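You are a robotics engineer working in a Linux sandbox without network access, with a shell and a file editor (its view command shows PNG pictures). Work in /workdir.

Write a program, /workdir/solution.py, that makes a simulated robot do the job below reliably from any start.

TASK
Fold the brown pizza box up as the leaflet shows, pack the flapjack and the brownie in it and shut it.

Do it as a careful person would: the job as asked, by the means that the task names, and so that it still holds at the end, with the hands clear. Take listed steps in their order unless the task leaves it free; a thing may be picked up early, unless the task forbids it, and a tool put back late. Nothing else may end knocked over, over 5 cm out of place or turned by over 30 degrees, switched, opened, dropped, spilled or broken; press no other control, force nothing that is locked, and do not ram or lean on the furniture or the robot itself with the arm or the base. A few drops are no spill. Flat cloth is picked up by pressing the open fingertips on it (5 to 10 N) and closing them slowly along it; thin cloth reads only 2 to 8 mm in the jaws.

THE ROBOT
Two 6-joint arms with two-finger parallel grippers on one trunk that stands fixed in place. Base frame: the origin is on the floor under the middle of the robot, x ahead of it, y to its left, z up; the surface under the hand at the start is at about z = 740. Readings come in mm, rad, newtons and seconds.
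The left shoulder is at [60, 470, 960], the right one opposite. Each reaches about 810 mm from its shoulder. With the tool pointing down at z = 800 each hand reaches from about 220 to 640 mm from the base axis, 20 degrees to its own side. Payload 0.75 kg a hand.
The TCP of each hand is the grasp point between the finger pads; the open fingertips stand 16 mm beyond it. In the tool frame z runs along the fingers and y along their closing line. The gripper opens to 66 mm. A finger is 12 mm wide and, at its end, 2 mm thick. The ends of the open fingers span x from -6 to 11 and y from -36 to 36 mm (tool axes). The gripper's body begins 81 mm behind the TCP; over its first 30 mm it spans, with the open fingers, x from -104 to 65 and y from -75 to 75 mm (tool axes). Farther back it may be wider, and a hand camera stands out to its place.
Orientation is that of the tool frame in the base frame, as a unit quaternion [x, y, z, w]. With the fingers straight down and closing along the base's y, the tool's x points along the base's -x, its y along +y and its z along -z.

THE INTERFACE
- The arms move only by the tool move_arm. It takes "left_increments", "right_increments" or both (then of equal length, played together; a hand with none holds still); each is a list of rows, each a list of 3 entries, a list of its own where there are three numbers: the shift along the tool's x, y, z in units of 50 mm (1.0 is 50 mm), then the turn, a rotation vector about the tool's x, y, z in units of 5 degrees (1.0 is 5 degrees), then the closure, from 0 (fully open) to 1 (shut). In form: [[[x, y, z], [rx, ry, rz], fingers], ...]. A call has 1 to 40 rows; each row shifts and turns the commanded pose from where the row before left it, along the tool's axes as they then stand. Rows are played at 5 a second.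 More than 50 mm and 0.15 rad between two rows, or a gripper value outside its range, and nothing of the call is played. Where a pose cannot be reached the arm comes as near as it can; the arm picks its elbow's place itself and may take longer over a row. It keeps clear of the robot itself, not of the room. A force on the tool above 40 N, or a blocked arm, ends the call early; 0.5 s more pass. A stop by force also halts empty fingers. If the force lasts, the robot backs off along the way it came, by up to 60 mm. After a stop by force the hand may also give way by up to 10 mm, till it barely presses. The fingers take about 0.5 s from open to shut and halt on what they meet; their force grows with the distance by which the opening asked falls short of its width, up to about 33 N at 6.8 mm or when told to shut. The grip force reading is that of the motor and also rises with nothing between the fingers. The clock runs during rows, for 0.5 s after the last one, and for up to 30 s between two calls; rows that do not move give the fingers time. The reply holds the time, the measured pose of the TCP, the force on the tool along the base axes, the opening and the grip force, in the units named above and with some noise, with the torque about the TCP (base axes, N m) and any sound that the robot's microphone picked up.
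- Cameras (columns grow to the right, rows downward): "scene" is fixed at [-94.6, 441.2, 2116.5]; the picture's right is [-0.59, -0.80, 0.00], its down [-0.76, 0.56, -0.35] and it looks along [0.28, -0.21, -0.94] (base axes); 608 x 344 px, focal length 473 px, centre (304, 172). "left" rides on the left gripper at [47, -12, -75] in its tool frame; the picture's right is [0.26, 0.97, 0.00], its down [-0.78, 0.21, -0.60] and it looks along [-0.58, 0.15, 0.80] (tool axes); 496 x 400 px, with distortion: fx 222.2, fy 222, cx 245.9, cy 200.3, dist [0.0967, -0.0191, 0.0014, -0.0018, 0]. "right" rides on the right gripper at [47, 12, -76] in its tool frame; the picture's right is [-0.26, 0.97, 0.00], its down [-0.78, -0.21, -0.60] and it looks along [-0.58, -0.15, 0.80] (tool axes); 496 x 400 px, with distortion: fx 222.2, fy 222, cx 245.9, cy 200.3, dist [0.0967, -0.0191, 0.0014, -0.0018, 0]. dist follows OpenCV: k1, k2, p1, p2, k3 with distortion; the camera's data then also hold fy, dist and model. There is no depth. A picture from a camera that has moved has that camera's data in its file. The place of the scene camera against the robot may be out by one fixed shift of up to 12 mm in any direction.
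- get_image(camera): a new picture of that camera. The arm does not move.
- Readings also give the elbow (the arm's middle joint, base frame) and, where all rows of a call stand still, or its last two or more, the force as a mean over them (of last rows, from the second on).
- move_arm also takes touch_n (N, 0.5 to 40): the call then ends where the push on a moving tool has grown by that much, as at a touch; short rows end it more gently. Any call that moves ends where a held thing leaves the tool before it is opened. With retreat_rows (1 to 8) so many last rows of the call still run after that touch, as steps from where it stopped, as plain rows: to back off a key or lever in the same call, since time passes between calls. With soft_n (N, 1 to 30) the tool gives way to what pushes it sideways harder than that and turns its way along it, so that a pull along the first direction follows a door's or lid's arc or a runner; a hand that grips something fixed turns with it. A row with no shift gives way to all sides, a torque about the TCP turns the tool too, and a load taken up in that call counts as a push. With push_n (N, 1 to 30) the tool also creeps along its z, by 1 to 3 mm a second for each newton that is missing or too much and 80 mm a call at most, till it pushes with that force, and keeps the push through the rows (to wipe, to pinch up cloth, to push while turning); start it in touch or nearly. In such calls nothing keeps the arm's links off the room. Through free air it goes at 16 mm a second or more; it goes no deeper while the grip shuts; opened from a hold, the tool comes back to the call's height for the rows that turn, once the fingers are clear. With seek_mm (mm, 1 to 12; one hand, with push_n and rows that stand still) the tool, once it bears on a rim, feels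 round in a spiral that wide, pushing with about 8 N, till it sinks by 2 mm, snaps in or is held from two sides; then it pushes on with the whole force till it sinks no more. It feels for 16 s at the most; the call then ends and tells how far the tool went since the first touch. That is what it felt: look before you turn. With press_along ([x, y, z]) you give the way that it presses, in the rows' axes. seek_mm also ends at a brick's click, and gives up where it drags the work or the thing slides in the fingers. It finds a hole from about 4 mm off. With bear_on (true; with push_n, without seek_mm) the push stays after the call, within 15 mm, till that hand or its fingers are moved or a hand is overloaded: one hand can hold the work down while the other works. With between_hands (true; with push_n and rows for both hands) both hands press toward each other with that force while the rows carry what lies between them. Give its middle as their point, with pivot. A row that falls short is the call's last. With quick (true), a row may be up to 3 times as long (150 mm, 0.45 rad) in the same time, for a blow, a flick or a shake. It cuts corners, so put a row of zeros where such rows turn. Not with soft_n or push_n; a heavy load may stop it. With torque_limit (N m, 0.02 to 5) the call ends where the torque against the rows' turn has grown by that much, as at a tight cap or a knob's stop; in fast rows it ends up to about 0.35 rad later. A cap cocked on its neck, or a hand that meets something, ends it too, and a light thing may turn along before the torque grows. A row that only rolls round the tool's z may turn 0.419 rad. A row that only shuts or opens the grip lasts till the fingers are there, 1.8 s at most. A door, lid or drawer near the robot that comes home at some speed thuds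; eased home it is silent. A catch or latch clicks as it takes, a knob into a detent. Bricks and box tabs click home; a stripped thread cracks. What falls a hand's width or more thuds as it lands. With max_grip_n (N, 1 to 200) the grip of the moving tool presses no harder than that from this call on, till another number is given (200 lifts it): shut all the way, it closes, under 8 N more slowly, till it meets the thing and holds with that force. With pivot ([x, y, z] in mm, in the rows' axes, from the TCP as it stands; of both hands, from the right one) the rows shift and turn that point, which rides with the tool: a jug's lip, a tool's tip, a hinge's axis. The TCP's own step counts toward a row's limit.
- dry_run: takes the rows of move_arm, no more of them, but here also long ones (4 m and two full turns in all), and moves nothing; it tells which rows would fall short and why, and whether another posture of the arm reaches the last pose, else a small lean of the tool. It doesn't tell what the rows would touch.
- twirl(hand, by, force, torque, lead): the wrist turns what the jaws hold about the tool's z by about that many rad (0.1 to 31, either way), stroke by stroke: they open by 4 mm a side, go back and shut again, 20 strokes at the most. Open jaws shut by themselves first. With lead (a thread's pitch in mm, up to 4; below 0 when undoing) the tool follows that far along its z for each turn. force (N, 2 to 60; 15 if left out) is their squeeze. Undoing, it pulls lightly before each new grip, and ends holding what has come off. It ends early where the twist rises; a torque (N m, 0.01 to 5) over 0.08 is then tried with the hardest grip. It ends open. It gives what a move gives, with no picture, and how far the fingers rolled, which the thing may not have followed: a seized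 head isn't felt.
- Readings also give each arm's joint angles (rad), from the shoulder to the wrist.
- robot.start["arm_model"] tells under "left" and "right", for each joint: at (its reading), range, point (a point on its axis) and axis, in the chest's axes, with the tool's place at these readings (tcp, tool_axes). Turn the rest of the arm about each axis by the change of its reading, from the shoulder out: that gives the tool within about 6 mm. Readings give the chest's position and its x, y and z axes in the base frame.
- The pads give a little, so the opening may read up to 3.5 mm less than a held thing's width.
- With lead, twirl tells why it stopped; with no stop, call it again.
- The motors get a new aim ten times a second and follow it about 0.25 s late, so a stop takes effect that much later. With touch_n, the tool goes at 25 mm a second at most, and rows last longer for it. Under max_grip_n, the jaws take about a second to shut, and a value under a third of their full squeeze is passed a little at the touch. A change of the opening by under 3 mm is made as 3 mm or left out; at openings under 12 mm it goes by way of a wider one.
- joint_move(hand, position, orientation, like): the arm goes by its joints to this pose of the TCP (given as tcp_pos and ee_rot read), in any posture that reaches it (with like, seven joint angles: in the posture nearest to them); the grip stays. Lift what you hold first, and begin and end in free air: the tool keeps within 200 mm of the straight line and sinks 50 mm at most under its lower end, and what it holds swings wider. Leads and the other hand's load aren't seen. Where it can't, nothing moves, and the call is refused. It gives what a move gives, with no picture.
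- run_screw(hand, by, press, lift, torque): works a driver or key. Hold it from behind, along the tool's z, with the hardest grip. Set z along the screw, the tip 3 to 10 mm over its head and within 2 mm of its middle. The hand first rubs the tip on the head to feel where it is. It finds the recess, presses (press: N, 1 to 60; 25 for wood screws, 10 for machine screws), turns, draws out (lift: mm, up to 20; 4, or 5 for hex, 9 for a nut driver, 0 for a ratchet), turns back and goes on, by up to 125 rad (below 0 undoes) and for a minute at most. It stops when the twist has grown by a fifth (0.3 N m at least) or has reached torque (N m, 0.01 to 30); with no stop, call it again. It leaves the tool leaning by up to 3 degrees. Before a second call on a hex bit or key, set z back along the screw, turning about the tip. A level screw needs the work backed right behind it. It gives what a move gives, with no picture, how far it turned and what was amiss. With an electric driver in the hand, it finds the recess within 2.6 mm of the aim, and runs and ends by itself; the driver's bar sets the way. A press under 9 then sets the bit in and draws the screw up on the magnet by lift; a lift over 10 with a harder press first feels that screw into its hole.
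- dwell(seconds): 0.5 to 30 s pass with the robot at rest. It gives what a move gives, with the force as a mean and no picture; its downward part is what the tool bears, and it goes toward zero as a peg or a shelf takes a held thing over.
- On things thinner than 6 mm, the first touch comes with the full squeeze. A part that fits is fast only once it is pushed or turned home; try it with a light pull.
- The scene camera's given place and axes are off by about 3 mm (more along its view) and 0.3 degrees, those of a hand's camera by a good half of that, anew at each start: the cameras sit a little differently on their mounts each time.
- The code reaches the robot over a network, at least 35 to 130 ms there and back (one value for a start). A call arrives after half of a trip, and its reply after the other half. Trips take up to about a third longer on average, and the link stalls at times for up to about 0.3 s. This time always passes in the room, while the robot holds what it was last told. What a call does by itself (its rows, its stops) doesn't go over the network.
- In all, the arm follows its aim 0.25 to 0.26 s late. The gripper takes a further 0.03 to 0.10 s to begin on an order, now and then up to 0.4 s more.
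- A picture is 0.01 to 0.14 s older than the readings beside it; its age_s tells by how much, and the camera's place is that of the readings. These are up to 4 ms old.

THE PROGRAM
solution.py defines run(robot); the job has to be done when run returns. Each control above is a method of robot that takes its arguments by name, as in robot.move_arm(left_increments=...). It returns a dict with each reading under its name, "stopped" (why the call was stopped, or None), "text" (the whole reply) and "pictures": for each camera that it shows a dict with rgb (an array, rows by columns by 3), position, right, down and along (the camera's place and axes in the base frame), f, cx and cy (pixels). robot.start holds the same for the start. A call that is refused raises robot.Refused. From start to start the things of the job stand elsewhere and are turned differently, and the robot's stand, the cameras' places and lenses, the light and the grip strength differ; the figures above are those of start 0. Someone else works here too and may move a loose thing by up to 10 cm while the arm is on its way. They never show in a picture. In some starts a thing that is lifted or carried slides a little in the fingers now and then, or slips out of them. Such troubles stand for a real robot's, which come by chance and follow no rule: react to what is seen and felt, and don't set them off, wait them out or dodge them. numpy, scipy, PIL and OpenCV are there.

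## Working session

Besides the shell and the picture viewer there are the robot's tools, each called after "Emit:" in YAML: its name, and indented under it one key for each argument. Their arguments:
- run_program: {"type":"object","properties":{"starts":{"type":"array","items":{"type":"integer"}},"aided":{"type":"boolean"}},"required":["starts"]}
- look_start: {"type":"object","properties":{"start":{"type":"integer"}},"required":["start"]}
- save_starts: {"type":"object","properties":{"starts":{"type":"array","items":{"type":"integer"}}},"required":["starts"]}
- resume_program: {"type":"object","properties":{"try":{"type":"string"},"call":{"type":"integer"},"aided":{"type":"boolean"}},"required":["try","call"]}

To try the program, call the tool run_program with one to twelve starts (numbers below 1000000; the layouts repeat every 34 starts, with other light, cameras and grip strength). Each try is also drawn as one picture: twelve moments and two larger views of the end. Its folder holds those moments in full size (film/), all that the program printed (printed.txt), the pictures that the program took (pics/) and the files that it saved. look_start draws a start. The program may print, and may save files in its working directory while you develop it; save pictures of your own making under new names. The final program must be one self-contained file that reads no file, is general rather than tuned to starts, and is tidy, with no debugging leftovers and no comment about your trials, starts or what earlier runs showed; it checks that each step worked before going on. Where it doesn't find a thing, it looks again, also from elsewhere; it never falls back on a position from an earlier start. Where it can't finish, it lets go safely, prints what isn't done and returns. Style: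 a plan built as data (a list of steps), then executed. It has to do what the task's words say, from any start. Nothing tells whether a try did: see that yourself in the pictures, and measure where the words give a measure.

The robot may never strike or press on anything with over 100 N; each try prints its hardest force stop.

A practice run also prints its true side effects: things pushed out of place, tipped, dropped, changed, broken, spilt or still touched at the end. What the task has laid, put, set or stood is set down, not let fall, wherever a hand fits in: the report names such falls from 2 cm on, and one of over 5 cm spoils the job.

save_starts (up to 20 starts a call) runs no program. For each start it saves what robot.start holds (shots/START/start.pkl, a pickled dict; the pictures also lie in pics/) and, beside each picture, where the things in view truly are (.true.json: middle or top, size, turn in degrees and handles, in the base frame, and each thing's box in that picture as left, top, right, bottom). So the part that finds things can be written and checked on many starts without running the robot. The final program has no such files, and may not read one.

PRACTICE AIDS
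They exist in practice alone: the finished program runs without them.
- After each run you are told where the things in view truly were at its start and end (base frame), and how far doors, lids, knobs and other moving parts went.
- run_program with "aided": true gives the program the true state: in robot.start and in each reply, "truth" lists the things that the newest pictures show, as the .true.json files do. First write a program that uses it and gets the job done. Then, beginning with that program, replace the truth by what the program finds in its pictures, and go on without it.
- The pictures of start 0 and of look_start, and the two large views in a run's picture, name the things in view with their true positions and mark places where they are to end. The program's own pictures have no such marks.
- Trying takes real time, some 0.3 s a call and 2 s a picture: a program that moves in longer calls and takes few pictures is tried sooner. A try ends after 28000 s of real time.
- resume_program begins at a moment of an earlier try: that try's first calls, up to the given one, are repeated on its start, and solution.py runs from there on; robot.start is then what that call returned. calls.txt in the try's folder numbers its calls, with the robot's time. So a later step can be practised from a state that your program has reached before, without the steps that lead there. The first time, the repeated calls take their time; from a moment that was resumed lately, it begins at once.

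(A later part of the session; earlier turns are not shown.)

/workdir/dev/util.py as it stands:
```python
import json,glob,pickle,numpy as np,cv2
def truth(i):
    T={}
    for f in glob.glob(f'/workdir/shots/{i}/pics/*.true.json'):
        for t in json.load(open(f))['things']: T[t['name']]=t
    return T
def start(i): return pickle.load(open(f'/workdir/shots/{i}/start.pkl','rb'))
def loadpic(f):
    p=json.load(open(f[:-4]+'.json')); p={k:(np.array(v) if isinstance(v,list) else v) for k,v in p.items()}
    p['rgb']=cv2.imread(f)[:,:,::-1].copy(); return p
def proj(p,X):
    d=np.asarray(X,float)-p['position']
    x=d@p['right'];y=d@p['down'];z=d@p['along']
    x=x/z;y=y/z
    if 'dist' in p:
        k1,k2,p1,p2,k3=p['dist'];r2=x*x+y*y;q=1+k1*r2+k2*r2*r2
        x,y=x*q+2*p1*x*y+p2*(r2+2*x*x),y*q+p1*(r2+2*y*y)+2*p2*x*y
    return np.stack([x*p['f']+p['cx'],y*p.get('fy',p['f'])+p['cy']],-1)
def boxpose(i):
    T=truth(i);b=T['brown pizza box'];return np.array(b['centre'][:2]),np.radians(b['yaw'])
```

```bash
cd /workdir; grep -v '^right\|^chest' runs/004_start12/printed.txt | cut -c1-330 | head -135
```

```text
[('brown pizza box', None), ('flapjack', None), ('brown pizza box inside', None)] <class 'list'>
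zero 0.8 [349.7, 46.6, 969.2] [0.003, 1.0, 0.01, -0.007] [-1.1, 0.7, -0.2] 66.0 None []
zero 1.5 [349.8, 46.6, 969.2] [0.003, 1.0, 0.01, -0.007] [-0.8, 0.6, 0.4] 66.0 None []
zero 2.3 [349.8, 46.5, 969.2] [0.003, 1.0, 0.01, -0.007] [-0.5, 0.6, 0.0] 66.0 None []
time_s: 2.3
left_tcp_pos: [349.8, 46.5, 969.2]
left_ee_rot: [0.003, 1.0, 0.01, -0.007]
left_wrist_force: [-0.5, 0.6, 0.0]
left_mean force: [-0.25, 0.81, -0.29]
left_wrist_torque: [0.01, 0.0, 0.02]
left_grip_width: 66.0
left_grasp_force: 0.1
left_joint angles: [0.97, 0.597, 0.0, 0.993, 0.0, 1.576, 0.965]
left_elbow: [182.8, 289.9, 1175.1]
left joints allow a turn about the tool's z of: [4.014, -2.094]
dict_keys(['stopped', 'text', 'time_s', 'left_tcp_pos', 'left_ee_rot', 'left_wrist_force', 'left_mean force', 'left_wrist_torque', 'left_grip_width', 'left_grasp_force', 'left_joint angles', 'left_elbow', 'right_tcp_pos', 'right_ee_rot', 'right_wrist_force', 'right_mean force', 'right_wrist_torque', 'right_grip_width', 'right_gr
down2 3.0 [349.9, 46.3, 969.2] [0.003, 1.0, 0.01, -0.006] [-0.2, -0.6, 1.3] 66.0 None []
down2 3.8 [350.2, 45.6, 967.3] [0.003, 1.0, 0.008, -0.005] [1.3, -1.7, 1.3] 66.0 None []
down2 4.5 [350.1, 45.9, 964.6] [0.003, 1.0, 0.008, -0.005] [1.1, -1.9, 0.4] 66.0 None []
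down2 5.3 [350.3, 45.6, 964.4] [0.003, 1.0, 0.007, -0.004] [0.9, 0.4, 1.4] 66.0 None []
down2 6.1 [350.2, 45.5, 961.5] [0.003, 1.0, 0.007, -0.004] [1.2, -2.0, 0.4] 66.0 None []
down2 6.8 [350.1, 45.7, 959.0] [0.003, 1.0, 0.008, -0.005] [1.4, -1.1, 0.5] 66.0 None []
down2 7.7 [349.4, 46.5, 956.1] [0.003, 1.0, 0.009, -0.006] [1.6, -2.1, 0.5] 66.0 None []
down2 8.4 [349.8, 46.1, 955.1] [0.003, 1.0, 0.008, -0.005] [0.7, -1.1, 0.8] 66.0 None []
up2 9.2 [349.5, 46.5, 955.1] [0.003, 1.0, 0.009, -0.006] [-0.2, -0.6, -0.4] 66.0 None []
up2 9.9 [348.6, 47.8, 955.0] [0.003, 1.0, 0.012, -0.008] [-0.4, 2.6, -1.0] 66.0 None []
up2 10.7 [348.9, 47.3, 958.0] [0.003, 1.0, 0.011, -0.008] [-1.0, 2.6, -0.8] 66.0 None []
up2 11.5 [348.6, 47.7, 959.0] [0.003, 1.0, 0.012, -0.008] [-1.0, 2.8, -0.9] 66.0 None []
up2 12.2 [348.3, 48.2, 959.3] [0.003, 1.0, 0.014, -0.009] [-1.3, 1.8, -1.7] 66.0 None []
up2 13.0 [348.3, 47.9, 961.5] [0.003, 1.0, 0.013, -0.009] [-0.8, 3.5, -1.1] 66.0 None []
up2 13.7 [348.1, 48.4, 962.7] [0.003, 1.0, 0.015, -0.01] [-0.8, 1.6, -0.9] 66.0 None []
up2 14.5 [348.0, 48.4, 964.2] [0.003, 1.0, 0.014, -0.01] [-1.1, 2.4, -1.1] 66.0 None []
y2 15.3 [348.3, 48.0, 964.5] [0.003, 1.0, 0.013, -0.009] [1.6, -2.8, 0.5] 66.0 None []
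y2 16.0 [348.2, 48.3, 962.7] [0.003, 1.0, 0.014, -0.009] [1.9, -4.1, 0.0] 66.0 None []
y2 16.9 [347.2, 49.7, 963.2] [0.003, 1.0, 0.014, -0.01] [2.1, -3.9, -0.1] 66.0 None []
y2 17.7 [347.1, 51.5, 962.8] [0.003, 1.0, 0.014, -0.01] [3.0, -3.5, 1.5] 66.0 None []
y2 18.5 [348.1, 54.0, 962.2] [0.003, 1.0, 0.014, -0.01] [2.1, -4.6, 0.5] 66.0 None []
-y2 19.2 [347.3, 54.7, 962.6] [0.003, 1.0, 0.016, -0.01] [0.0, 0.2, -1.5] 66.0 None []
-y2 20.0 [348.3, 53.8, 964.5] [0.003, 1.0, 0.014, -0.01] [-1.5, 2.1, -0.6] 66.0 None []
-y2 20.8 [349.3, 52.5, 968.4] [0.003, 1.0, 0.011, -0.007] [-1.2, 2.3, -1.3] 66.0 None []
-y2 21.6 [350.2, 51.0, 970.5] [0.003, 1.0, 0.01, -0.006] [-2.6, 4.0, -1.2] 66.0 None []
-y2 22.3 [350.5, 50.5, 970.5] [0.003, 1.0, 0.01, -0.006] [-1.8, 3.9, -0.4] 66.0 None []
x2 23.1 [349.3, 49.7, 970.6] [0.002, 1.0, 0.01, -0.006] [-0.7, 1.5, -0.6] 66.0 None []
x2 23.8 [347.7, 47.5, 970.1] [0.002, 1.0, 0.008, -0.005] [0.8, -1.4, 1.3] 66.0 None []
x2 24.6 [347.3, 47.5, 968.7] [0.002, 1.0, 0.009, -0.005] [1.3, -1.3, 0.3] 66.0 None []
x2 25.3 [345.1, 46.8, 966.5] [0.002, 1.0, 0.011, -0.006] [1.9, -2.0, 0.6] 66.0 None []
x2 26.1 [343.4, 47.4, 963.4] [0.002, 1.0, 0.012, -0.008] [2.3, -3.2, 0.8] 66.0 None []
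-x2 26.9 [343.0, 48.0, 963.8] [0.002, 1.0, 0.014, -0.009] [0.5, -0.3, -0.5] 66.0 None []
-x2 27.6 [343.1, 48.0, 965.8] [0.002, 1.0, 0.014, -0.009] [-2.5, 2.1, -1.1] 66.0 None []
-x2 28.4 [343.8, 47.3, 967.6] [0.002, 1.0, 0.012, -0.008] [-1.9, 2.9, -1.4] 66.0 None []
-x2 29.1 [343.9, 47.1, 968.8] [0.003, 1.0, 0.011, -0.007] [-1.9, 2.5, -1.0] 66.0 None []
-x2 29.9 [345.8, 47.9, 969.9] [0.003, 1.0, 0.01, -0.006] [-1.7, 3.8, -1.0] 66.0 None []
{'stopped': None, 'text': 'left hand would fall short: row 1 (row 1: the arm is stretched; short by 317.0 mm and 0.0 rad; no clear posture reaches the last pose from here)', 'left hand would fall short': 'row 1 (row 1: the arm is stretched; short by 317.0 mm and 0.0 rad; no clear posture reaches the last pose from here)', 'truth
dn175 31.5 [347.7, 47.2, 801.4] [0.004, 1.0, 0.005, -0.002] [0.1, -0.6, 0.3] 0.0 None []
touch 34.3 [348.5, 46.5, 757.0] [0.003, 1.0, 0.004, -0.002] [-0.1, -0.2, 3.2] 0.0 stopped in row 11 (left hand): the force on the tool changed by as much as was asked; the commanded pose now lies on the row's line, as far along as the tool got []
time_s: 34.3
left_tcp_pos: [348.5, 46.5, 757.0]
left_ee_rot: [0.003, 1.0, 0.004, -0.002]
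left_wrist_force: [-0.1, -0.2, 3.2]
left_wrist_torque: [0.01, 0.01, -0.02]
left_grip_width: 0.0
left_grasp_force: 24.7
left_joint angles: [0.974, 0.831, 0.0, 1.309, -0.002, 1.011, 0.967]
left_elbow: [206.9, 253.9, 1118.9]
left joints allow a turn about the tool's z of: [4.014, -2.094]
stopped in row 11 (left hand): the force on the tool changed by as much as was asked; the commanded pose now lies on the row's line, as far along as the tool got
zero 35.2 [348.5, 46.5, 757.1] [0.003, 1.0, 0.004, -0.002] [0.6, -0.5, 1.8] 0.0 None []
zero 36.2 [348.5, 46.5, 757.1] [0.003, 1.0, 0.004, -0.001] [-0.2, -1.0, 1.1] 0.0 None []
down2 37.4 [348.6, 46.3, 757.1] [0.003, 1.0, 0.003, -0.001] [0.4, 0.5, 1.3] 0.0 None []
down2 38.5 [348.9, 46.0, 757.0] [0.004, 1.0, 0.003, 0.0] [-0.9, 2.2, 3.4] 0.0 None []
down2 39.7 [349.1, 45.6, 757.1] [0.004, 1.0, 0.003, 0.0] [-1.1, 3.2, 4.4] 0.0 None []
down2 40.8 [349.3, 45.4, 757.1] [0.004, 1.0, 0.002, 0.001] [-1.0, 2.8, 8.6] 0.0 None []
down2 42.0 [349.5, 45.1, 757.0] [0.004, 1.0, 0.002, 0.001] [-2.4, 3.4, 10.7] 0.0 None []
down2 43.1 [349.7, 45.0, 756.8] [0.004, 1.0, 0.001, 0.002] [-3.2, 5.0, 11.3] 0.0 None []
down2 44.3 [350.0, 44.6, 756.8] [0.004, 1.0, 0.0, 0.003] [-3.5, 5.0, 14.9] 0.0 None []
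down2 45.5 [350.2, 43.9, 757.0] [0.003, 1.0, -0.002, 0.003] [-4.8, 4.5, 17.8] 0.0 None []
up2 46.6 [350.2, 43.9, 757.1] [0.003, 1.0, -0.002, 0.003] [-3.3, 4.4, 14.9] 0.0 None []
up2 47.8 [350.2, 43.8, 757.1] [0.003, 1.0, -0.002, 0.003] [-4.5, 6.0, 11.6] 0.0 None []
up2 49.0 [350.2, 43.8, 757.1] [0.003, 1.0, -0.002, 0.003] [-3.9, 4.8, 10.6] 0.0 None []
up2 50.1 [350.2, 43.7, 757.2] [0.003, 1.0, -0.002, 0.003] [-1.8, 1.8, 7.8] 0.0 None []
up2 51.3 [350.2, 43.7, 757.2] [0.003, 1.0, -0.002, 0.003] [0.4, -1.2, 7.2] 0.0 None []
up2 52.4 [350.1, 43.7, 757.2] [0.003, 1.0, -0.002, 0.003] [0.1, -1.1, 3.1] 0.0 None []
up2 53.6 [349.7, 44.6, 757.2] [0.003, 1.0, 0.001, 0.002] [1.5, -1.5, 0.6] 0.0 None []
up2 54.8 [349.1, 45.5, 757.3] [0.004, 1.0, 0.003, 0.0] [1.0, -1.4, -0.3] 0.0 None []
up2 55.9 [348.9, 45.7, 757.3] [0.004, 1.0, 0.004, 0.0] [3.1, -3.3, 1.0] 0.0 None []
up2 57.1 [348.3, 46.8, 757.7] [0.004, 1.0, 0.005, -0.002] [1.5, -1.5, -1.0] 0.0 None []
up2 58.2 [347.9, 47.3, 757.8] [0.003, 1.0, 0.007, -0.002] [1.0, -1.2, -1.6] 0.0 None []
up2 59.4 [347.1, 48.6, 757.7] [0.003, 1.0, 0.01, -0.004] [0.3, -1.3, -0.3] 0.0 None []
up2 60.6 [346.7, 49.1, 758.0] [0.003, 1.0, 0.011, -0.005] [1.4, -0.1, -1.8] 0.0 None []
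up2 61.7 [347.0, 48.4, 759.9] [0.004, 1.0, 0.01, -0.004] [1.5, -2.5, -1.0] 0.0 None []
push 64.3 [349.9, 44.2, 757.2] [0.003, 1.0, -0.001, 0.003] [-2.5, 4.2, 11.5] 0.0 None []
time_s: 64.3
left_tcp_pos: [349.9, 44.2, 757.2]
left_ee_rot: [0.003, 1.0, -0.001, 0.003]
left_wrist_force: [-2.5, 4.2, 11.5]
left_mean force: [-1.53, 2.48, 7.22]
left_still pressing with: 10
left_wrist_torque: [0.09, 0.04, 0.03]
left_grip_width: 0.0
left_grasp_force: 25.4
left_joint angles: [0.974, 0.831, 0.0, 1.311, -0.003, 0.997, 0.969]
left_elbow: [207.0, 254.0, 1119.2]
left joints allow a turn about the tool's z of: [4.014, -2.094]
dwell 65.8 [349.9, 44.2, 757.2] [0.003, 1.0, -0.001, 0.003] [-2.6, 3.1, 10.1] 0.0 None []
drag 68.4 [386.4, 33.2, 757.2] [0.013, 1.0, -0.004, 0.001] [-5.6, 3.1, 10.2] 0.0 None []
time_s: 68.4
left_tcp_pos: [386.4, 33.2, 757.2]
left_ee_rot: [0.013, 1.0, -0.004, 0.001]
left_wrist_force: [-5.6, 3.1, 10.2]
left_wrist_torque: [0.0, 0.11, 0.01]
left_grip_width: 0.0
left_grasp_force: 24.9
left_joint angles: [0.929, 0.929, 0.0, 1.108, 0.005, 1.096, 0.899]
left_elbow: [224.9, 249.0, 1091.9]
left joints allow a turn about the tool's z of: [3.84, -2.094]
{'name': 'brown pizza box', 'centre': [363.0, -5.0, 741.0], 'size': [173.0, 183.0, 3.0], 'yaw': 0.0, 'tilt': 0, 'foot_top_z': [740.0, 743.0]}
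```

```bash
cd /workdir; cat > dev/kin.py <<'E'
import numpy as np
from scipy.spatial.transform import Rotation as Rot
np.set_printoptions(precision=2,suppress=True,linewidth=200)
def rotv(v):
    v=np.asarray(v,float); a=np.linalg.norm(v)
    if a<1e-12: return np.eye(3)
    x,y,z=v/a; K=np.array([[0,-z,y],[z,0,-x],[-y,x,0]])
    return np.eye(3)+np.sin(a)*K+(1-np.cos(a))*K@K
def logr(R): return Rot.from_matrix(R).as_rotvec()
def T(p,R):
    M=np.eye(4);M[:3,:3]=R;M[:3,3]=p;return M
USE=[0,1,3,4,5,6]
class Kin:
    def __init__(s,m,chest):
        s.at=np.array(m['at'])[USE]; s.rng=np.array(m['range'])[USE]
        s.pt=np.array(m['point'])[USE]+chest; s.ax=np.array(m['axis'])[USE]; s.ax/=np.linalg.norm(s.ax,axis=1)[:,None]
        s.T0=T(np.array(m['tcp'])+chest,Rot.from_matrix(np.array(m['tool_axes']).T).as_matrix())
    def chain(s,q):
        M=np.eye(4);pts=[];axs=[]
        for j in range(6):
            pts.append(M[:3,:3]@s.pt[j]+M[:3,3]);axs.append(M[:3,:3]@s.ax[j])
            R=rotv(s.ax[j]*(q[j]-s.at[j])); M=M@T(s.pt[j]-R@s.pt[j],R)
        return M@s.T0,np.array(pts),np.array(axs)
    def fk(s,q): return s.chain(q)[0]
    def jac(s,q):
        M,p,a=s.chain(q); return M,np.vstack([np.cross(a,M[:3,3]-p).T,a.T])
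    def ik(s,G,q):
        q=np.array(q,float);W=np.array([1,1,1,200,200,200.])
        for i in range(60):
            M,J=s.jac(q); e=np.r_[G[:3,3]-M[:3,3],logr(G[:3,:3]@M[:3,:3].T)]*W
            if np.linalg.norm(e)<0.01: break
            J=J*W[:,None]; d=np.linalg.solve(J.T@J+25*np.eye(6),J.T@e); d*=min(1,0.4/np.abs(d).max())
            q=np.clip(q+d,s.rng[:,0],s.rng[:,1])
        return q,np.linalg.norm(e)
def pose(r,h): return T(r[h+'_tcp_pos'],Rot.from_quat(r[h+'_ee_rot']).as_matrix())
def joints(r,h): return np.array(r[h+'_joint angles'])[USE]
def row(A,B,g):
    D=np.linalg.inv(A)@B; return [(D[:3,3]/50).tolist(),(np.degrees(logr(D[:3,:3]))/5).tolist(),float(g)]
def interp(A,B,n):
    rv=logr(A[:3,:3].T@B[:3,:3])
    return [T(A[:3,3]+(B[:3,3]-A[:3,3])*k/n,A[:3,:3]@rotv(rv*k/n)) for k in range(1,n+1)]
def steps(A,B,mm=30,rad=0.12):
    return interp(A,B,max(1,int(np.ceil(max(np.linalg.norm(B[:3,3]-A[:3,3])/mm,np.linalg.norm(logr(A[:3,:3].T@B[:3,:3]))/rad)))))
def orient(az,tilt,roll=0):
    "fingers lean toward azimuth az by tilt from straight down; roll 0: closing line level and across az"
    Rz=rotv([0,0,np.radians(az)])
    return Rz@rotv([0,-np.radians(tilt),0])@np.diag([-1.,1,-1])@rotv([0,0,np.radians(roll)])
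E
cat dev/kin.py > solution.py; cat >> solution.py <<'E'
import pickle
def run(robot):
    r=robot.start; rng=np.random.default_rng(int(r['left_tcp_pos'][0]*10))
    K={h:Kin(r['arm_model'][h],np.array([0,0,960.])) for h in('left','right')}
    log=[]
    b=[t for t in r['truth'] if t['name']=='brown pizza box'][0]['centre']
    def jm(h,G,q):
        return robot.joint_move(hand=h,position=G[:3,3].tolist(),orientation=Rot.from_matrix(G[:3,:3]).as_quat().tolist(),like=np.insert(q,2,0).tolist())
    for h,o,s in(('left','right',1),('right','left',-1)):
        G=T([330,s*-420,1020],orient(0,0)); q,e=K[o].ik(G,joints(r,o)); r=jm(o,G,q)
        cmd=None;n=0
        while n<26:
            az=-s*rng.uniform(20,100);tilt=rng.uniform(0,55);roll=rng.uniform(-100,100)
            R=orient(az,tilt,roll); p=np.array([b[0]+rng.uniform(-20,110),b[1]+rng.uniform(-100,140),rng.uniform(790,900)])
            G=T(p,R); q,e=K[h].ik(G,joints(r,h))
            if e>0.1 or q[2]<0.3 or abs(q[4])<0.3: continue
            pts=np.array([[x,y,z,1] for x in(-110,65) for y in(-75,75) for z in(-81,-140)])@G.T
            if pts[:,2].min()<790 or ((pts[:,0]<215)&(pts[:,2]<870)).any() or pts[:,0].max()>560: continue
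            try:
                if cmd is None or np.abs(q-joints(r,h)).max()>1.5: r=jm(h,G,q);kind='jm'
                else:
                    P=[cmd]+steps(cmd,G); r=robot.move_arm(**{h+'_increments':[row(a,c,0) for a,c in zip(P,P[1:])]+[row(G,G,0)]});kind='mv'
            except robot.Refused as e: print(e); continue
            if r['stopped']: print(r['stopped'])
            cmd=G;n+=1
            im=robot.get_image(camera=h)
            log.append(dict(h=h,cmd=cmd,kind=kind,r={k:v for k,v in r.items() if k!='pictures'},pic=im['pictures'][h],truth=im['truth']))
            for k in range(3):
                G=T(cmd[:3,3]+rng.normal(0,9,3),cmd[:3,:3]@rotv(rng.normal(0,0.03,3)))
                P=[cmd]+steps(cmd,G,10); r=robot.move_arm(**{h+'_increments':[row(a,c,0) for a,c in zip(P,P[1:])]}); cmd=G
                log.append(dict(h=h,cmd=cmd,kind='small',r={k:v for k,v in r.items() if k!='pictures'}))
        P=[cmd]+steps(cmd,T(cmd[:3,3]+[0,0,80],cmd[:3,:3])); r=robot.move_arm(**{h+'_increments':[row(a,c,0) for a,c in zip(P,P[1:])]})
    pickle.dump((robot.start,log),open('log.pkl','wb'))
E
```

```text
(no output)
```

Emit:
run_program:
  starts: [12,20]
  aided: true

```text
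start 12: the program ran to its end; ended at 279 s after 264 calls; force stops 0; side effects: none; picture: runs/005_start12/film.png
truly, at the start (base frame, mm): brown pizza box middle [330.0, 9.0, 741.0], turned 0.0 degrees; flapjack middle [257.0, -355.0, 748.0], turned -143.0 degrees; brown pizza box inside top [330.0, 11.0, 743.0], turned 0.0 degrees; brownie middle [443.0, -264.0, 748.0], turned -76.0 degrees; brown pizza box back wall middle [329.0, 129.0, 741.0], turned to -0.0 degrees (shut 90.0, open 0.0); brown pizza box right side middle [445.0, 10.0, 741.0], turned to -0.0 degrees (shut 90.0, open 0.0); brown pizza box right back ear middle [444.0, 127.0, 741.0], turned to 0.0 degrees (shut 90.0, open 0.0); brown pizza box left side middle [214.0, 9.0, 741.0], turned to 0.0 degrees (shut 90.0, open 0.0); brown pizza box left back ear middle [214.0, 126.0, 741.0], turned to 0.0 degrees (shut 90.0, open 0.0); brown pizza box front wall middle [330.0, -111.0, 741.0], turned to -0.0 degrees (shut 90.0, open 0.0); brown pizza box lid middle [329.0, 244.0, 741.0], turned to 0.0 degrees (shut 90.0, open 0.0); brown pizza box right front ear middle [445.0, -108.0, 741.0], turned to -0.0 degrees (shut 90.0, open 0.0); brown pizza box wall top middle [330.0, -143.0, 741.0], turned to -0.0 degrees (shut 90.0, open 0.0); brown pizza box right lid wing middle [433.0, 248.0, 741.0], turned to 0.0 degrees (shut 90.0, open 0.0); brown pizza box left front ear middle [215.0, -109.0, 741.0], turned to -0.0 degrees (shut 90.0, open 0.0); brown pizza box left lid wing middle [224.0, 248.0, 741.0], turned to 0.0 degrees (shut 90.0, open 0.0)
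truly, at the end (base frame, mm): brown pizza box middle [330.0, 9.0, 741.0], turned 0.0 degrees; flapjack middle [257.0, -355.0, 748.0], turned -143.0 degrees; brown pizza box inside top [330.0, 11.0, 743.0], turned 0.0 degrees; brownie middle [443.0, -264.0, 748.0], turned -76.0 degrees; brown pizza box right front ear middle [445.0, -108.0, 741.0], turned to -0.0 degrees (shut 90.0, open 0.0); brown pizza box right side middle [445.0, 10.0, 741.0], turned to -0.0 degrees (shut 90.0, open 0.0); brown pizza box front wall middle [330.0, -111.0, 741.0], turned to -0.0 degrees (shut 90.0, open 0.0); brown pizza box wall top middle [330.0, -143.0, 741.0], turned to -0.0 degrees (shut 90.0, open 0.0); brown pizza box inner wall middle [330.0, -174.0, 741.0], turned to -0.0 degrees (shut 90.0, open 0.0); brown pizza box right back ear middle [444.0, 127.0, 741.0], turned to 0.0 degrees (shut 90.0, open 0.0); brown pizza box left front ear middle [215.0, -109.0, 741.0], turned to -0.0 degrees (shut 90.0, open 0.0); brown pizza box left side middle [214.0, 9.0, 741.0], turned to 0.0 degrees (shut 90.0, open 0.0); brown pizza box back wall middle [329.0, 129.0, 741.0], turned to -0.0 degrees (shut 90.0, open 0.0); brown pizza box lid flap middle [328.0, 355.0, 741.0], turned to 0.0 degrees (shut 90.0, open 0.0); leaflet middle [662.0, 91.0, 873.0], turned -91.0 degrees; brown pizza box left back ear middle [214.0, 126.0, 741.0], turned to 0.0 degrees (shut 90.0, open 0.0)
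truly, parts that move: brown pizza box back wall turns from 90 (shut) to 0 (open) degrees: -0 at the start, -0 to -0 on the way, -0 at the end; brown pizza box right side turns from 90 (shut) to 0 (open) degrees: -0 at the start, -0 to -0 on the way, -0 at the end; brown pizza box right back ear turns from 90 (shut) to 0 (open) degrees: 0 at the start, 0 to 0 on the way, 0 at the end; brown pizza box left side turns from 90 (shut) to 0 (open) degrees: 0 at the start, 0 to 0 on the way, 0 at the end; brown pizza box left back ear turns from 90 (shut) to 0 (open) degrees: 0 at the start, 0 to 0 on the way, 0 at the end; brown pizza box front wall turns from 90 (shut) to 0 (open) degrees: -0 at the start, -0 to -0 on the way, -0 at the end; brown pizza box lid turns from 90 (shut) to 0 (open) degrees: 0 at the start, 0 to 0 on the way, 0 at the end; brown pizza box right front ear turns from 90 (shut) to 0 (open) degrees: -0 at the start, -0 to -0 on the way, -0 at the end

start 20: the program ran to its end; ended at 298 s after 264 calls; force stops 0; side effects: none; picture: runs/005_start20/film.png
truly, at the start (base frame, mm): brown pizza box middle [366.0, 70.0, 741.0], turned 1.0 degrees; flapjack middle [230.0, -237.0, 748.0], turned 90.0 degrees; brown pizza box inside top [366.0, 72.0, 743.0], turned 1.0 degrees; brownie middle [457.0, -251.0, 748.0], turned 156.0 degrees; brown pizza box inner wall middle [370.0, -113.0, 741.0], turned to -0.0 degrees (shut 90.0, open 0.0); brown pizza box wall top middle [369.0, -82.0, 741.0], turned to -0.0 degrees (shut 90.0, open 0.0); brown pizza box left side middle [251.0, 68.0, 741.0], turned to 0.0 degrees (shut 90.0, open 0.0); brown pizza box back wall middle [363.0, 191.0, 741.0], turned to -0.0 degrees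 (shut 90.0, open 0.0); brown pizza box front wall middle [369.0, -50.0, 741.0], turned to -0.0 degrees (shut 90.0, open 0.0); brown pizza box left back ear middle [248.0, 185.0, 741.0], turned to 0.0 degrees (shut 90.0, open 0.0); brown pizza box right side middle [481.0, 73.0, 741.0], turned to -0.0 degrees (shut 90.0, open 0.0); brown pizza box left front ear middle [254.0, -50.0, 741.0], turned to -0.0 degrees (shut 90.0, open 0.0); brown pizza box right front ear middle [484.0, -45.0, 741.0], turned to -0.0 degrees (shut 90.0, open 0.0); brown pizza box right back ear middle [478.0, 191.0, 741.0], turned to 0.0 degrees (shut 90.0, open 0.0); brown pizza box lid middle [360.0, 306.0, 741.0], turned to 0.0 degrees (shut 90.0, open 0.0); brown pizza box left lid wing middle [256.0, 307.0, 741.0], turned to 0.0 degrees (shut 90.0, open 0.0)
truly, at the end (base frame, mm): brown pizza box middle [366.0, 72.0, 742.0], turned 1.0 degrees; flapjack middle [230.0, -237.0, 748.0], turned 90.0 degrees; brown pizza box inside top [366.0, 74.0, 743.0], turned 1.0 degrees; brownie middle [457.0, -251.0, 748.0], turned 156.0 degrees; brown pizza box right back ear middle [478.0, 192.0, 742.0], turned to 0.0 degrees (shut 90.0, open 0.0); brown pizza box right side middle [481.0, 75.0, 742.0], turned to 0.0 degrees (shut 90.0, open 0.0); brown pizza box back wall middle [363.0, 192.0, 742.0], turned to 0.0 degrees (shut 90.0, open 0.0); brown pizza box right lid wing middle [465.0, 313.0, 742.0], turned to 0.0 degrees (shut 90.0, open 0.0); brown pizza box lid middle [360.0, 307.0, 742.0], turned to -0.0 degrees (shut 90.0, open 0.0); leaflet middle [672.0, 67.0, 873.0], turned -89.0 degrees; brown pizza box left back ear middle [248.0, 187.0, 742.0], turned to 0.0 degrees (shut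 90.0, open 0.0); brown pizza box front wall middle [369.0, -48.0, 742.0], turned to 0.0 degrees (shut 90.0, open 0.0); brown pizza box left side middle [251.0, 69.0, 742.0], turned to 0.0 degrees (shut 90.0, open 0.0); brown pizza box wall top middle [370.0, -80.0, 742.0], turned to -0.0 degrees (shut 90.0, open 0.0); brown pizza box lid flap middle [357.0, 417.0, 741.0], turned to 0.0 degrees (shut 90.0, open 0.0); brown pizza box left lid wing middle [256.0, 308.0, 742.0], turned to 0.0 degrees (shut 90.0, open 0.0)
truly, parts that move: brown pizza box inner wall turns from 90 (shut) to 0 (open) degrees: -0 at the start, -0 to -0 on the way, -0 at the end; brown pizza box wall top turns from 90 (shut) to 0 (open) degrees: -0 at the start, -0 to -0 on the way, -0 at the end; brown pizza box left side turns from 90 (shut) to 0 (open) degrees: 0 at the start, 0 to 0 on the way, 0 at the end; brown pizza box back wall turns from 90 (shut) to 0 (open) degrees: -0 at the start, -0 to -0 on the way, 0 at the end; brown pizza box front wall turns from 90 (shut) to 0 (open) degrees: -0 at the start, -0 to -0 on the way, 0 at the end; brown pizza box left back ear turns from 90 (shut) to 0 (open) degrees: 0 at the start, 0 to 0 on the way, 0 at the end; brown pizza box right side turns from 90 (shut) to 0 (open) degrees: -0 at the start, -0 to -0 on the way, 0 at the end; brown pizza box left front ear turns from 90 (shut) to 0 (open) degrees: -0 at the start, -0 to -0 on the way, 0 at the end
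```

```bash
cd /workdir; ls runs runs/*20
```

```text
runs:
003_start0
004_start12
005_start12
005_start20

runs/005_start20:
calls.txt
film
film.png
log.pkl
pics
printed.txt
solution.py
```

```bash
cd /workdir; cat > /tmp/t.py <<'E'
import sys;sys.path.insert(0,'dev')
from kin import *
import pickle,cv2
canvas=np.full((4*220,6*300,3),255,np.uint8);rw=0
for run in('005_start12','005_start20'):
  st,log=pickle.load(open(f'runs/{run}/log.pkl','rb'))
  for h in('left','right'):
    K=Kin(st['arm_model'][h],np.array([0,0,960.]))
    L=[l for l in log if l['h']==h];D=[];F=[];pq=None
    for l in L:
        q0=joints(l['r'],h);M=pose(l['r'],h)
        F.append(np.r_[K.fk(q0)[:3,3]-M[:3,3],np.degrees(logr(K.fk(q0)[:3,:3]@M[:3,:3].T))])
        q,_=K.ik(M,q0);qc,_=K.ik(l['cmd'],q0)
        if pq is not None: D.append(np.r_[(qc-q)*1e3,(q-pq)*1e3,{'jm':0,'mv':1,'small':2}[l['kind']],q])
        pq=q
    D=np.array(D);print(run,h,'fk err',np.mean(F,0),np.std(F,0))
    for j in range(6):
        for sg in(1,-1):
            for kind in(1,2):
                m=(D[:,6+j]*sg>3)&(D[:,12]==kind); print(f'{D[m,j].mean():6.1f}±{D[m,j].std():3.1f}',end=' ')
            print('|',end='')
        print()
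        x0=j*300;y0=rw*220
        cv2.line(canvas,(x0,y0+110),(x0+290,y0+110),(0,0,0));cv2.line(canvas,(x0+150,y0),(x0+150,y0+210),(0,0,0))
        for d in D: cv2.circle(canvas,(int(x0+150+np.arcsinh(d[6+j]/3)*20),int(y0+110-d[j]*3)),2,[(0,0,255),(0,160,0),(255,0,0)][int(d[12])],-1)
    rw+=1
cv2.imwrite('/tmp/a.png',canvas)
E
python3 /tmp/t.py
```

```text
005_start12 left fk err [ 0.04  0.03  0.01 -0.01  0.01  0.  ] [0.3  0.32 0.37 0.07 0.06 0.07]
   3.2±1.8    4.9±1.9 |  -4.6±3.5   -5.5±2.4 |
  -7.7±4.4   -9.1±4.4 | -33.4±4.7  -33.5±5.5 |
  -2.2±5.4    0.2±5.9 | -21.3±7.9  -18.6±7.1 |
   1.9±7.8    4.3±5.7 |  -2.1±6.1   -4.0±6.7 |
   2.5±5.0    2.9±4.6 |  -2.5±6.1   -3.7±4.7 |
   3.7±9.0    5.9±8.6 |  -6.7±9.7   -5.1±7.6 |
005_start12 right fk err [-0.07  0.06  0.   -0.    0.    0.01] [0.32 0.26 0.37 0.06 0.06 0.06]
   0.6±4.5    3.2±2.2 |  -1.7±4.2   -3.1±2.6 |
  -3.7±17.6   -3.2±12.9 | -24.2±16.3  -23.6±24.1 |
 -17.3±21.7  -26.2±55.3 | -21.9±25.5  -30.6±34.2 |
   5.0±6.6    6.7±9.9 |   6.3±17.1   -0.8±8.0 |
  -1.6±7.7    6.9±16.5 |   1.4±12.6    7.1±27.9 |
 -13.4±28.7    5.7±7.0 |  -4.6±9.2  -10.5±17.1 |
005_start20 left fk err [-0.07 -0.04 -0.02  0.01  0.   -0.01] [0.36 0.32 0.33 0.06 0.06 0.07]
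   1.4±0.4    4.3±1.2 |  -1.7±2.6   -3.7±1.5 |
  -8.3±2.5   -7.7±4.3 | -28.6±5.1  -34.3±5.5 |
  -1.1±3.5    0.9±6.0 | -20.8±5.8  -19.8±6.7 |
   9.9±17.3    4.4±4.8 |  -5.5±5.7   -3.3±5.0 |
  -0.2±2.6    1.8±5.4 |  -1.0±4.6   -3.8±3.9 |
   8.3±5.2    7.5±5.4 |  -9.6±3.4   -6.5±5.9 |
005_start20 right fk err [-0.03 -0.01 -0.08 -0.01  0.01  0.  ] [0.32 0.28 0.41 0.07 0.05 0.06]
   5.2±2.9    5.9±2.2 |  -3.3±2.8   -5.0±1.5 |
  -7.8±6.7   -7.3±8.2 | -25.2±14.8  -36.0±10.6 |
 -20.1±17.3   -6.3±17.0 | -23.5±14.1  -38.6±60.5 |
   3.6±5.8    6.4±8.5 |  -1.5±5.9   -3.8±5.8 |
   0.4±6.5   14.4±39.3 |   8.3±12.9   -0.8±10.2 |
   4.8±9.3    5.8±7.7 |  -3.1±5.4   -8.1±12.6 |
```

View /tmp/a.png

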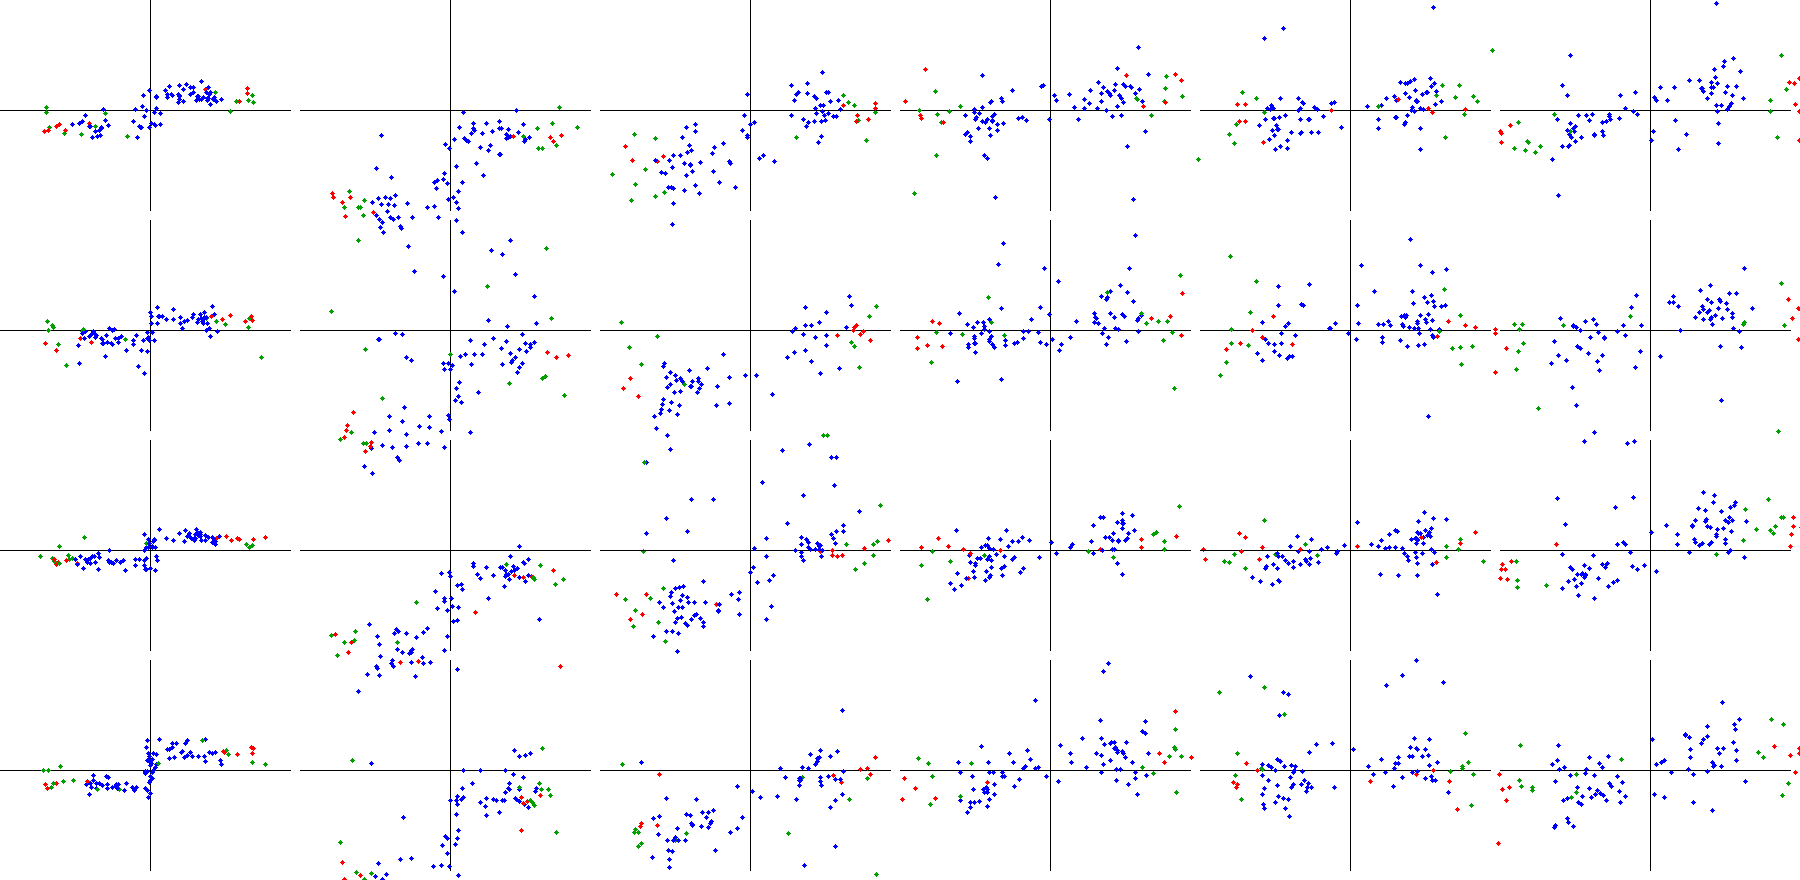

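```bash
cd /workdir; cat > dev/flatfit.py <<'E'
from util import *
from kin import *
from scipy.ndimage import map_coordinates as mc
half=[(0,-211.5),(34,-211.5),(35,-214.5),(63,-214.5),(64,-211.5),(83,-211.5),(83,-148.5),(88,-148.5),(88,-147.5),(134,-147.5),(142.5,-130),(142.5,-88.5),(144,-88.5),(144,88.5),(142.5,88.5),(142.5,130),(134,147.5),(88,147.5),(82,149),(82,155),(92,157),(104,164),(116,178),(125,192),(132,208),(132,298),(82,316),(82,322),(77,322),(67,372),(0,372)]
outline=np.array(half+[(-x,y) for x,y in half[-2:0:-1]])
def samples(poly,step=5):
    P=[];N=[]
    for a,b in zip(poly,np.roll(poly,-1,0)):
        L=np.linalg.norm(b-a)
        if L<9: continue
        t=(b-a)/L
        for s in np.linspace(3,L-3,max(2,int(L/step))): P.append(a+t*s);N.append([t[1],-t[0]])
    return np.array(P),np.array(N)
def camT(p): return T(p['position'],Rot.from_matrix(np.array([p['right'],p['down'],p['along']]).T).as_matrix())
def pr(p,C,X):
    d=(X-C[:3,3])@C[:3,:3]; z=np.maximum(d[...,2],1);x=d[...,0]/z;y=d[...,1]/z
    if 'dist' in p:
        k1,k2,p1,p2,k3=p['dist'];r2=np.minimum(x*x+y*y,3);q=1+k1*r2+k2*r2*r2
        x,y=x*q+2*p1*x*y+p2*(r2+2*x*x),y*q+p1*(r2+2*y*y)+2*p2*x*y
    return np.stack([x*p['f']+p['cx'],y*p.get('fy',p['f'])+p['cy']],-1)
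def chroma(p):
    im=p['rgb'].astype(np.float32); s=im.sum(2)
    return cv2.GaussianBlur((im[...,0]-im[...,2])/(s+30),(0,0),0.8),cv2.GaussianBlur(s/3,(0,0),0.8)
def fit(p,C,outline=outline,ranges=(30,30,20,12,8,5,3,3,3)):
    ch,br=chroma(p);H,W=ch.shape
    P,N=samples(outline)
    for rg in ranges:
        vis=((C[:2,3]-P)*N).sum(1)>0
        X=np.c_[P,np.where(vis,0.,3.)];X2=X+np.c_[N,0*N[:,0]]; Xt=X+np.c_[-N[:,1],N[:,0],0*N[:,0]]
        u=pr(p,C,X);t=pr(p,C,Xt)-u;n=np.c_[t[:,1],-t[:,0]];n/=np.linalg.norm(n,axis=1)[:,None]+1e-9;n*=np.sign(((pr(p,C,X2)-u)*n).sum(1))[:,None]
        s=np.arange(-rg-3,rg+3.01,0.5);U=u[:,None]+n[:,None]*s[None,:,None]
        c=mc(ch,[U[...,1],U[...,0]],order=1,cval=np.nan);b=mc(br,[U[...,1],U[...,0]],order=1,cval=np.nan)
        g=c[:,4:-8]-c[:,8:-4]; big=c[:,:-12]-c[:,12:]
        g=np.where((big>0.07)&(b[:,12:]>55)&(b[:,:-12]>55),g,0);g=np.nan_to_num(g)
        k=g.argmax(1);i=np.arange(len(k));ok=(g[i,k]>0.03)&(k>0)&(k<g.shape[1]-1)
        k=np.clip(k,1,g.shape[1]-2);den=g[i,k-1]-2*g[i,k]+g[i,k+1];d=s[6:-6][k]+0.25*np.clip((g[i,k-1]-g[i,k+1])/np.minimum(den,-1e-9),-2,2)
        if ok.sum()<15: return C,0,9,None
        tgt=(u+n*d[:,None])[ok];n=n[ok];X=X[ok]
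        for it in range(4):
            def res(x): return ((pr(p,C@T(x[:3],rotv(x[3:])),X)-tgt)*n).sum(1)
            r=res(np.zeros(6));h=np.array([.1]*3+[1e-3]*3);J=np.array([(res(e*h)-r)/h[j] for j,e in enumerate(np.eye(6))]).T
            w=1/(1+(r/max(0.5,rg/5))**2);A=J.T@(J*w[:,None]);x=-np.linalg.solve(A+np.diag([1/8**2]*3+[1/.08**2]*3)*(max(1,rg/3)**2),J.T@(w*r));C=C@T(x[:3],rotv(x[3:]))
    return C,int((np.abs(r)<1).sum()),float(np.sqrt(np.median(r*r))),A*0.15/0.3**2
def draw(p,C,outline=outline):
    im=p['rgb'][:,:,::-1].copy();P,N=samples(outline,3)
    for u in pr(p,C,np.c_[P,P[:,0]*0+3]):
        if 0<=u[0]<im.shape[1]-1 and 0<=u[1]<im.shape[0]-1: im[int(u[1]+.5),int(u[0]+.5)]=(0,0,255)
    return im
def true_box(truth):
    "box frame from the true places of its parts"
    t={x['name'][16:]:x for x in truth if x['name'].startswith('brown pizza box')}
    ref={'':(0,0),'right side':(86.5,0),'left side':(-86.5,0),'back wall':(0,91.5),'front wall':(0,-91.5),'inner wall':(0,-155.4),'wall top':(0,-148.6),'lid':(0,148.6),'right back ear':(115.6,88.2),'left back ear':(-115.6,88.2),'right front ear':(115.6,-88.2),'left front ear':(-115.6,-88.2),'lid flap':(0,322)}
    A=np.array([ref[k] for k in ref if k in t]);B=np.array([t[k].get('pivot',t[k]['centre'])[:2] for k in ref if k in t])
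    a=A-A.mean(0);b=B-B.mean(0);ang=np.arctan2((a[:,0]*b[:,1]-a[:,1]*b[:,0]).sum(),(a*b).sum());R=rotv([0,0,ang])
    return T(np.r_[B.mean(0)-R[:2,:2]@A.mean(0),740],R)
E
cat > /tmp/t.py <<'E'
import sys;sys.path.insert(0,'dev')
from flatfit import *
ims=[];out=[];acc=[];s=2
u,v=np.meshgrid(np.arange(-170,170,1/s),np.arange(390,-230,-1/s));X=np.stack([u,v,u*0+3],-1);A=0;Wt=0
for run in('005_start12','005_start20'):
  st,log=pickle.load(open(f'runs/{run}/log.pkl','rb'))
  for l in log:
    if 'pic' not in l: continue
    try: B=true_box(l['truth'])
    except: continue
    if np.isnan(B).any(): continue
    p=l['pic'];C0=np.linalg.inv(B)@camT(p);C,n,e,info=fit(p,C0)
    D=np.linalg.inv(C0)@C
    ims.append(draw(p,C));cv2.putText(ims[-1],f'{n} {e:.2f}',(5,20),0,0.7,(0,255,255),2)
    out.append((run,l['h'],C,n,e,info,B,l))
    if n>60 and e<0.5:
        m=pr(p,C,X).astype(np.float32);r=cv2.remap(p['rgb'],m[...,0],m[...,1],cv2.INTER_LINEAR).astype(float)
        d=np.linalg.norm(X-C[:3,3],axis=-1);w=cv2.erode((r.mean(2)>60).astype(np.uint8),np.ones((7,7)))*(C[2,3]/d**2)**6
        A=A+r*w[...,None];Wt=Wt+w
pickle.dump(out,open('/tmp/fits.pkl','wb'))
ims=[cv2.resize(i,None,fx=.75,fy=.75,interpolation=cv2.INTER_AREA) for i in ims[::4][:20]]
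cv2.imwrite('/tmp/a.png',np.vstack([np.hstack(ims[i*5:i*5+5]) for i in range(4)]))
im=(A/(Wt[...,None]+1e-30)).astype(np.uint8)[:,:,::-1].copy();cv2.imwrite('/tmp/avg0.png',im)
cv2.polylines(im,[np.round(np.c_[outline[:,0]+170,390-outline[:,1]]*s*16).astype(np.int32)],True,(0,0,255),1,cv2.LINE_AA,4)
cv2.imwrite('/tmp/b.png',im)
E
python3 /tmp/t.py
```

```text
(no output)
```

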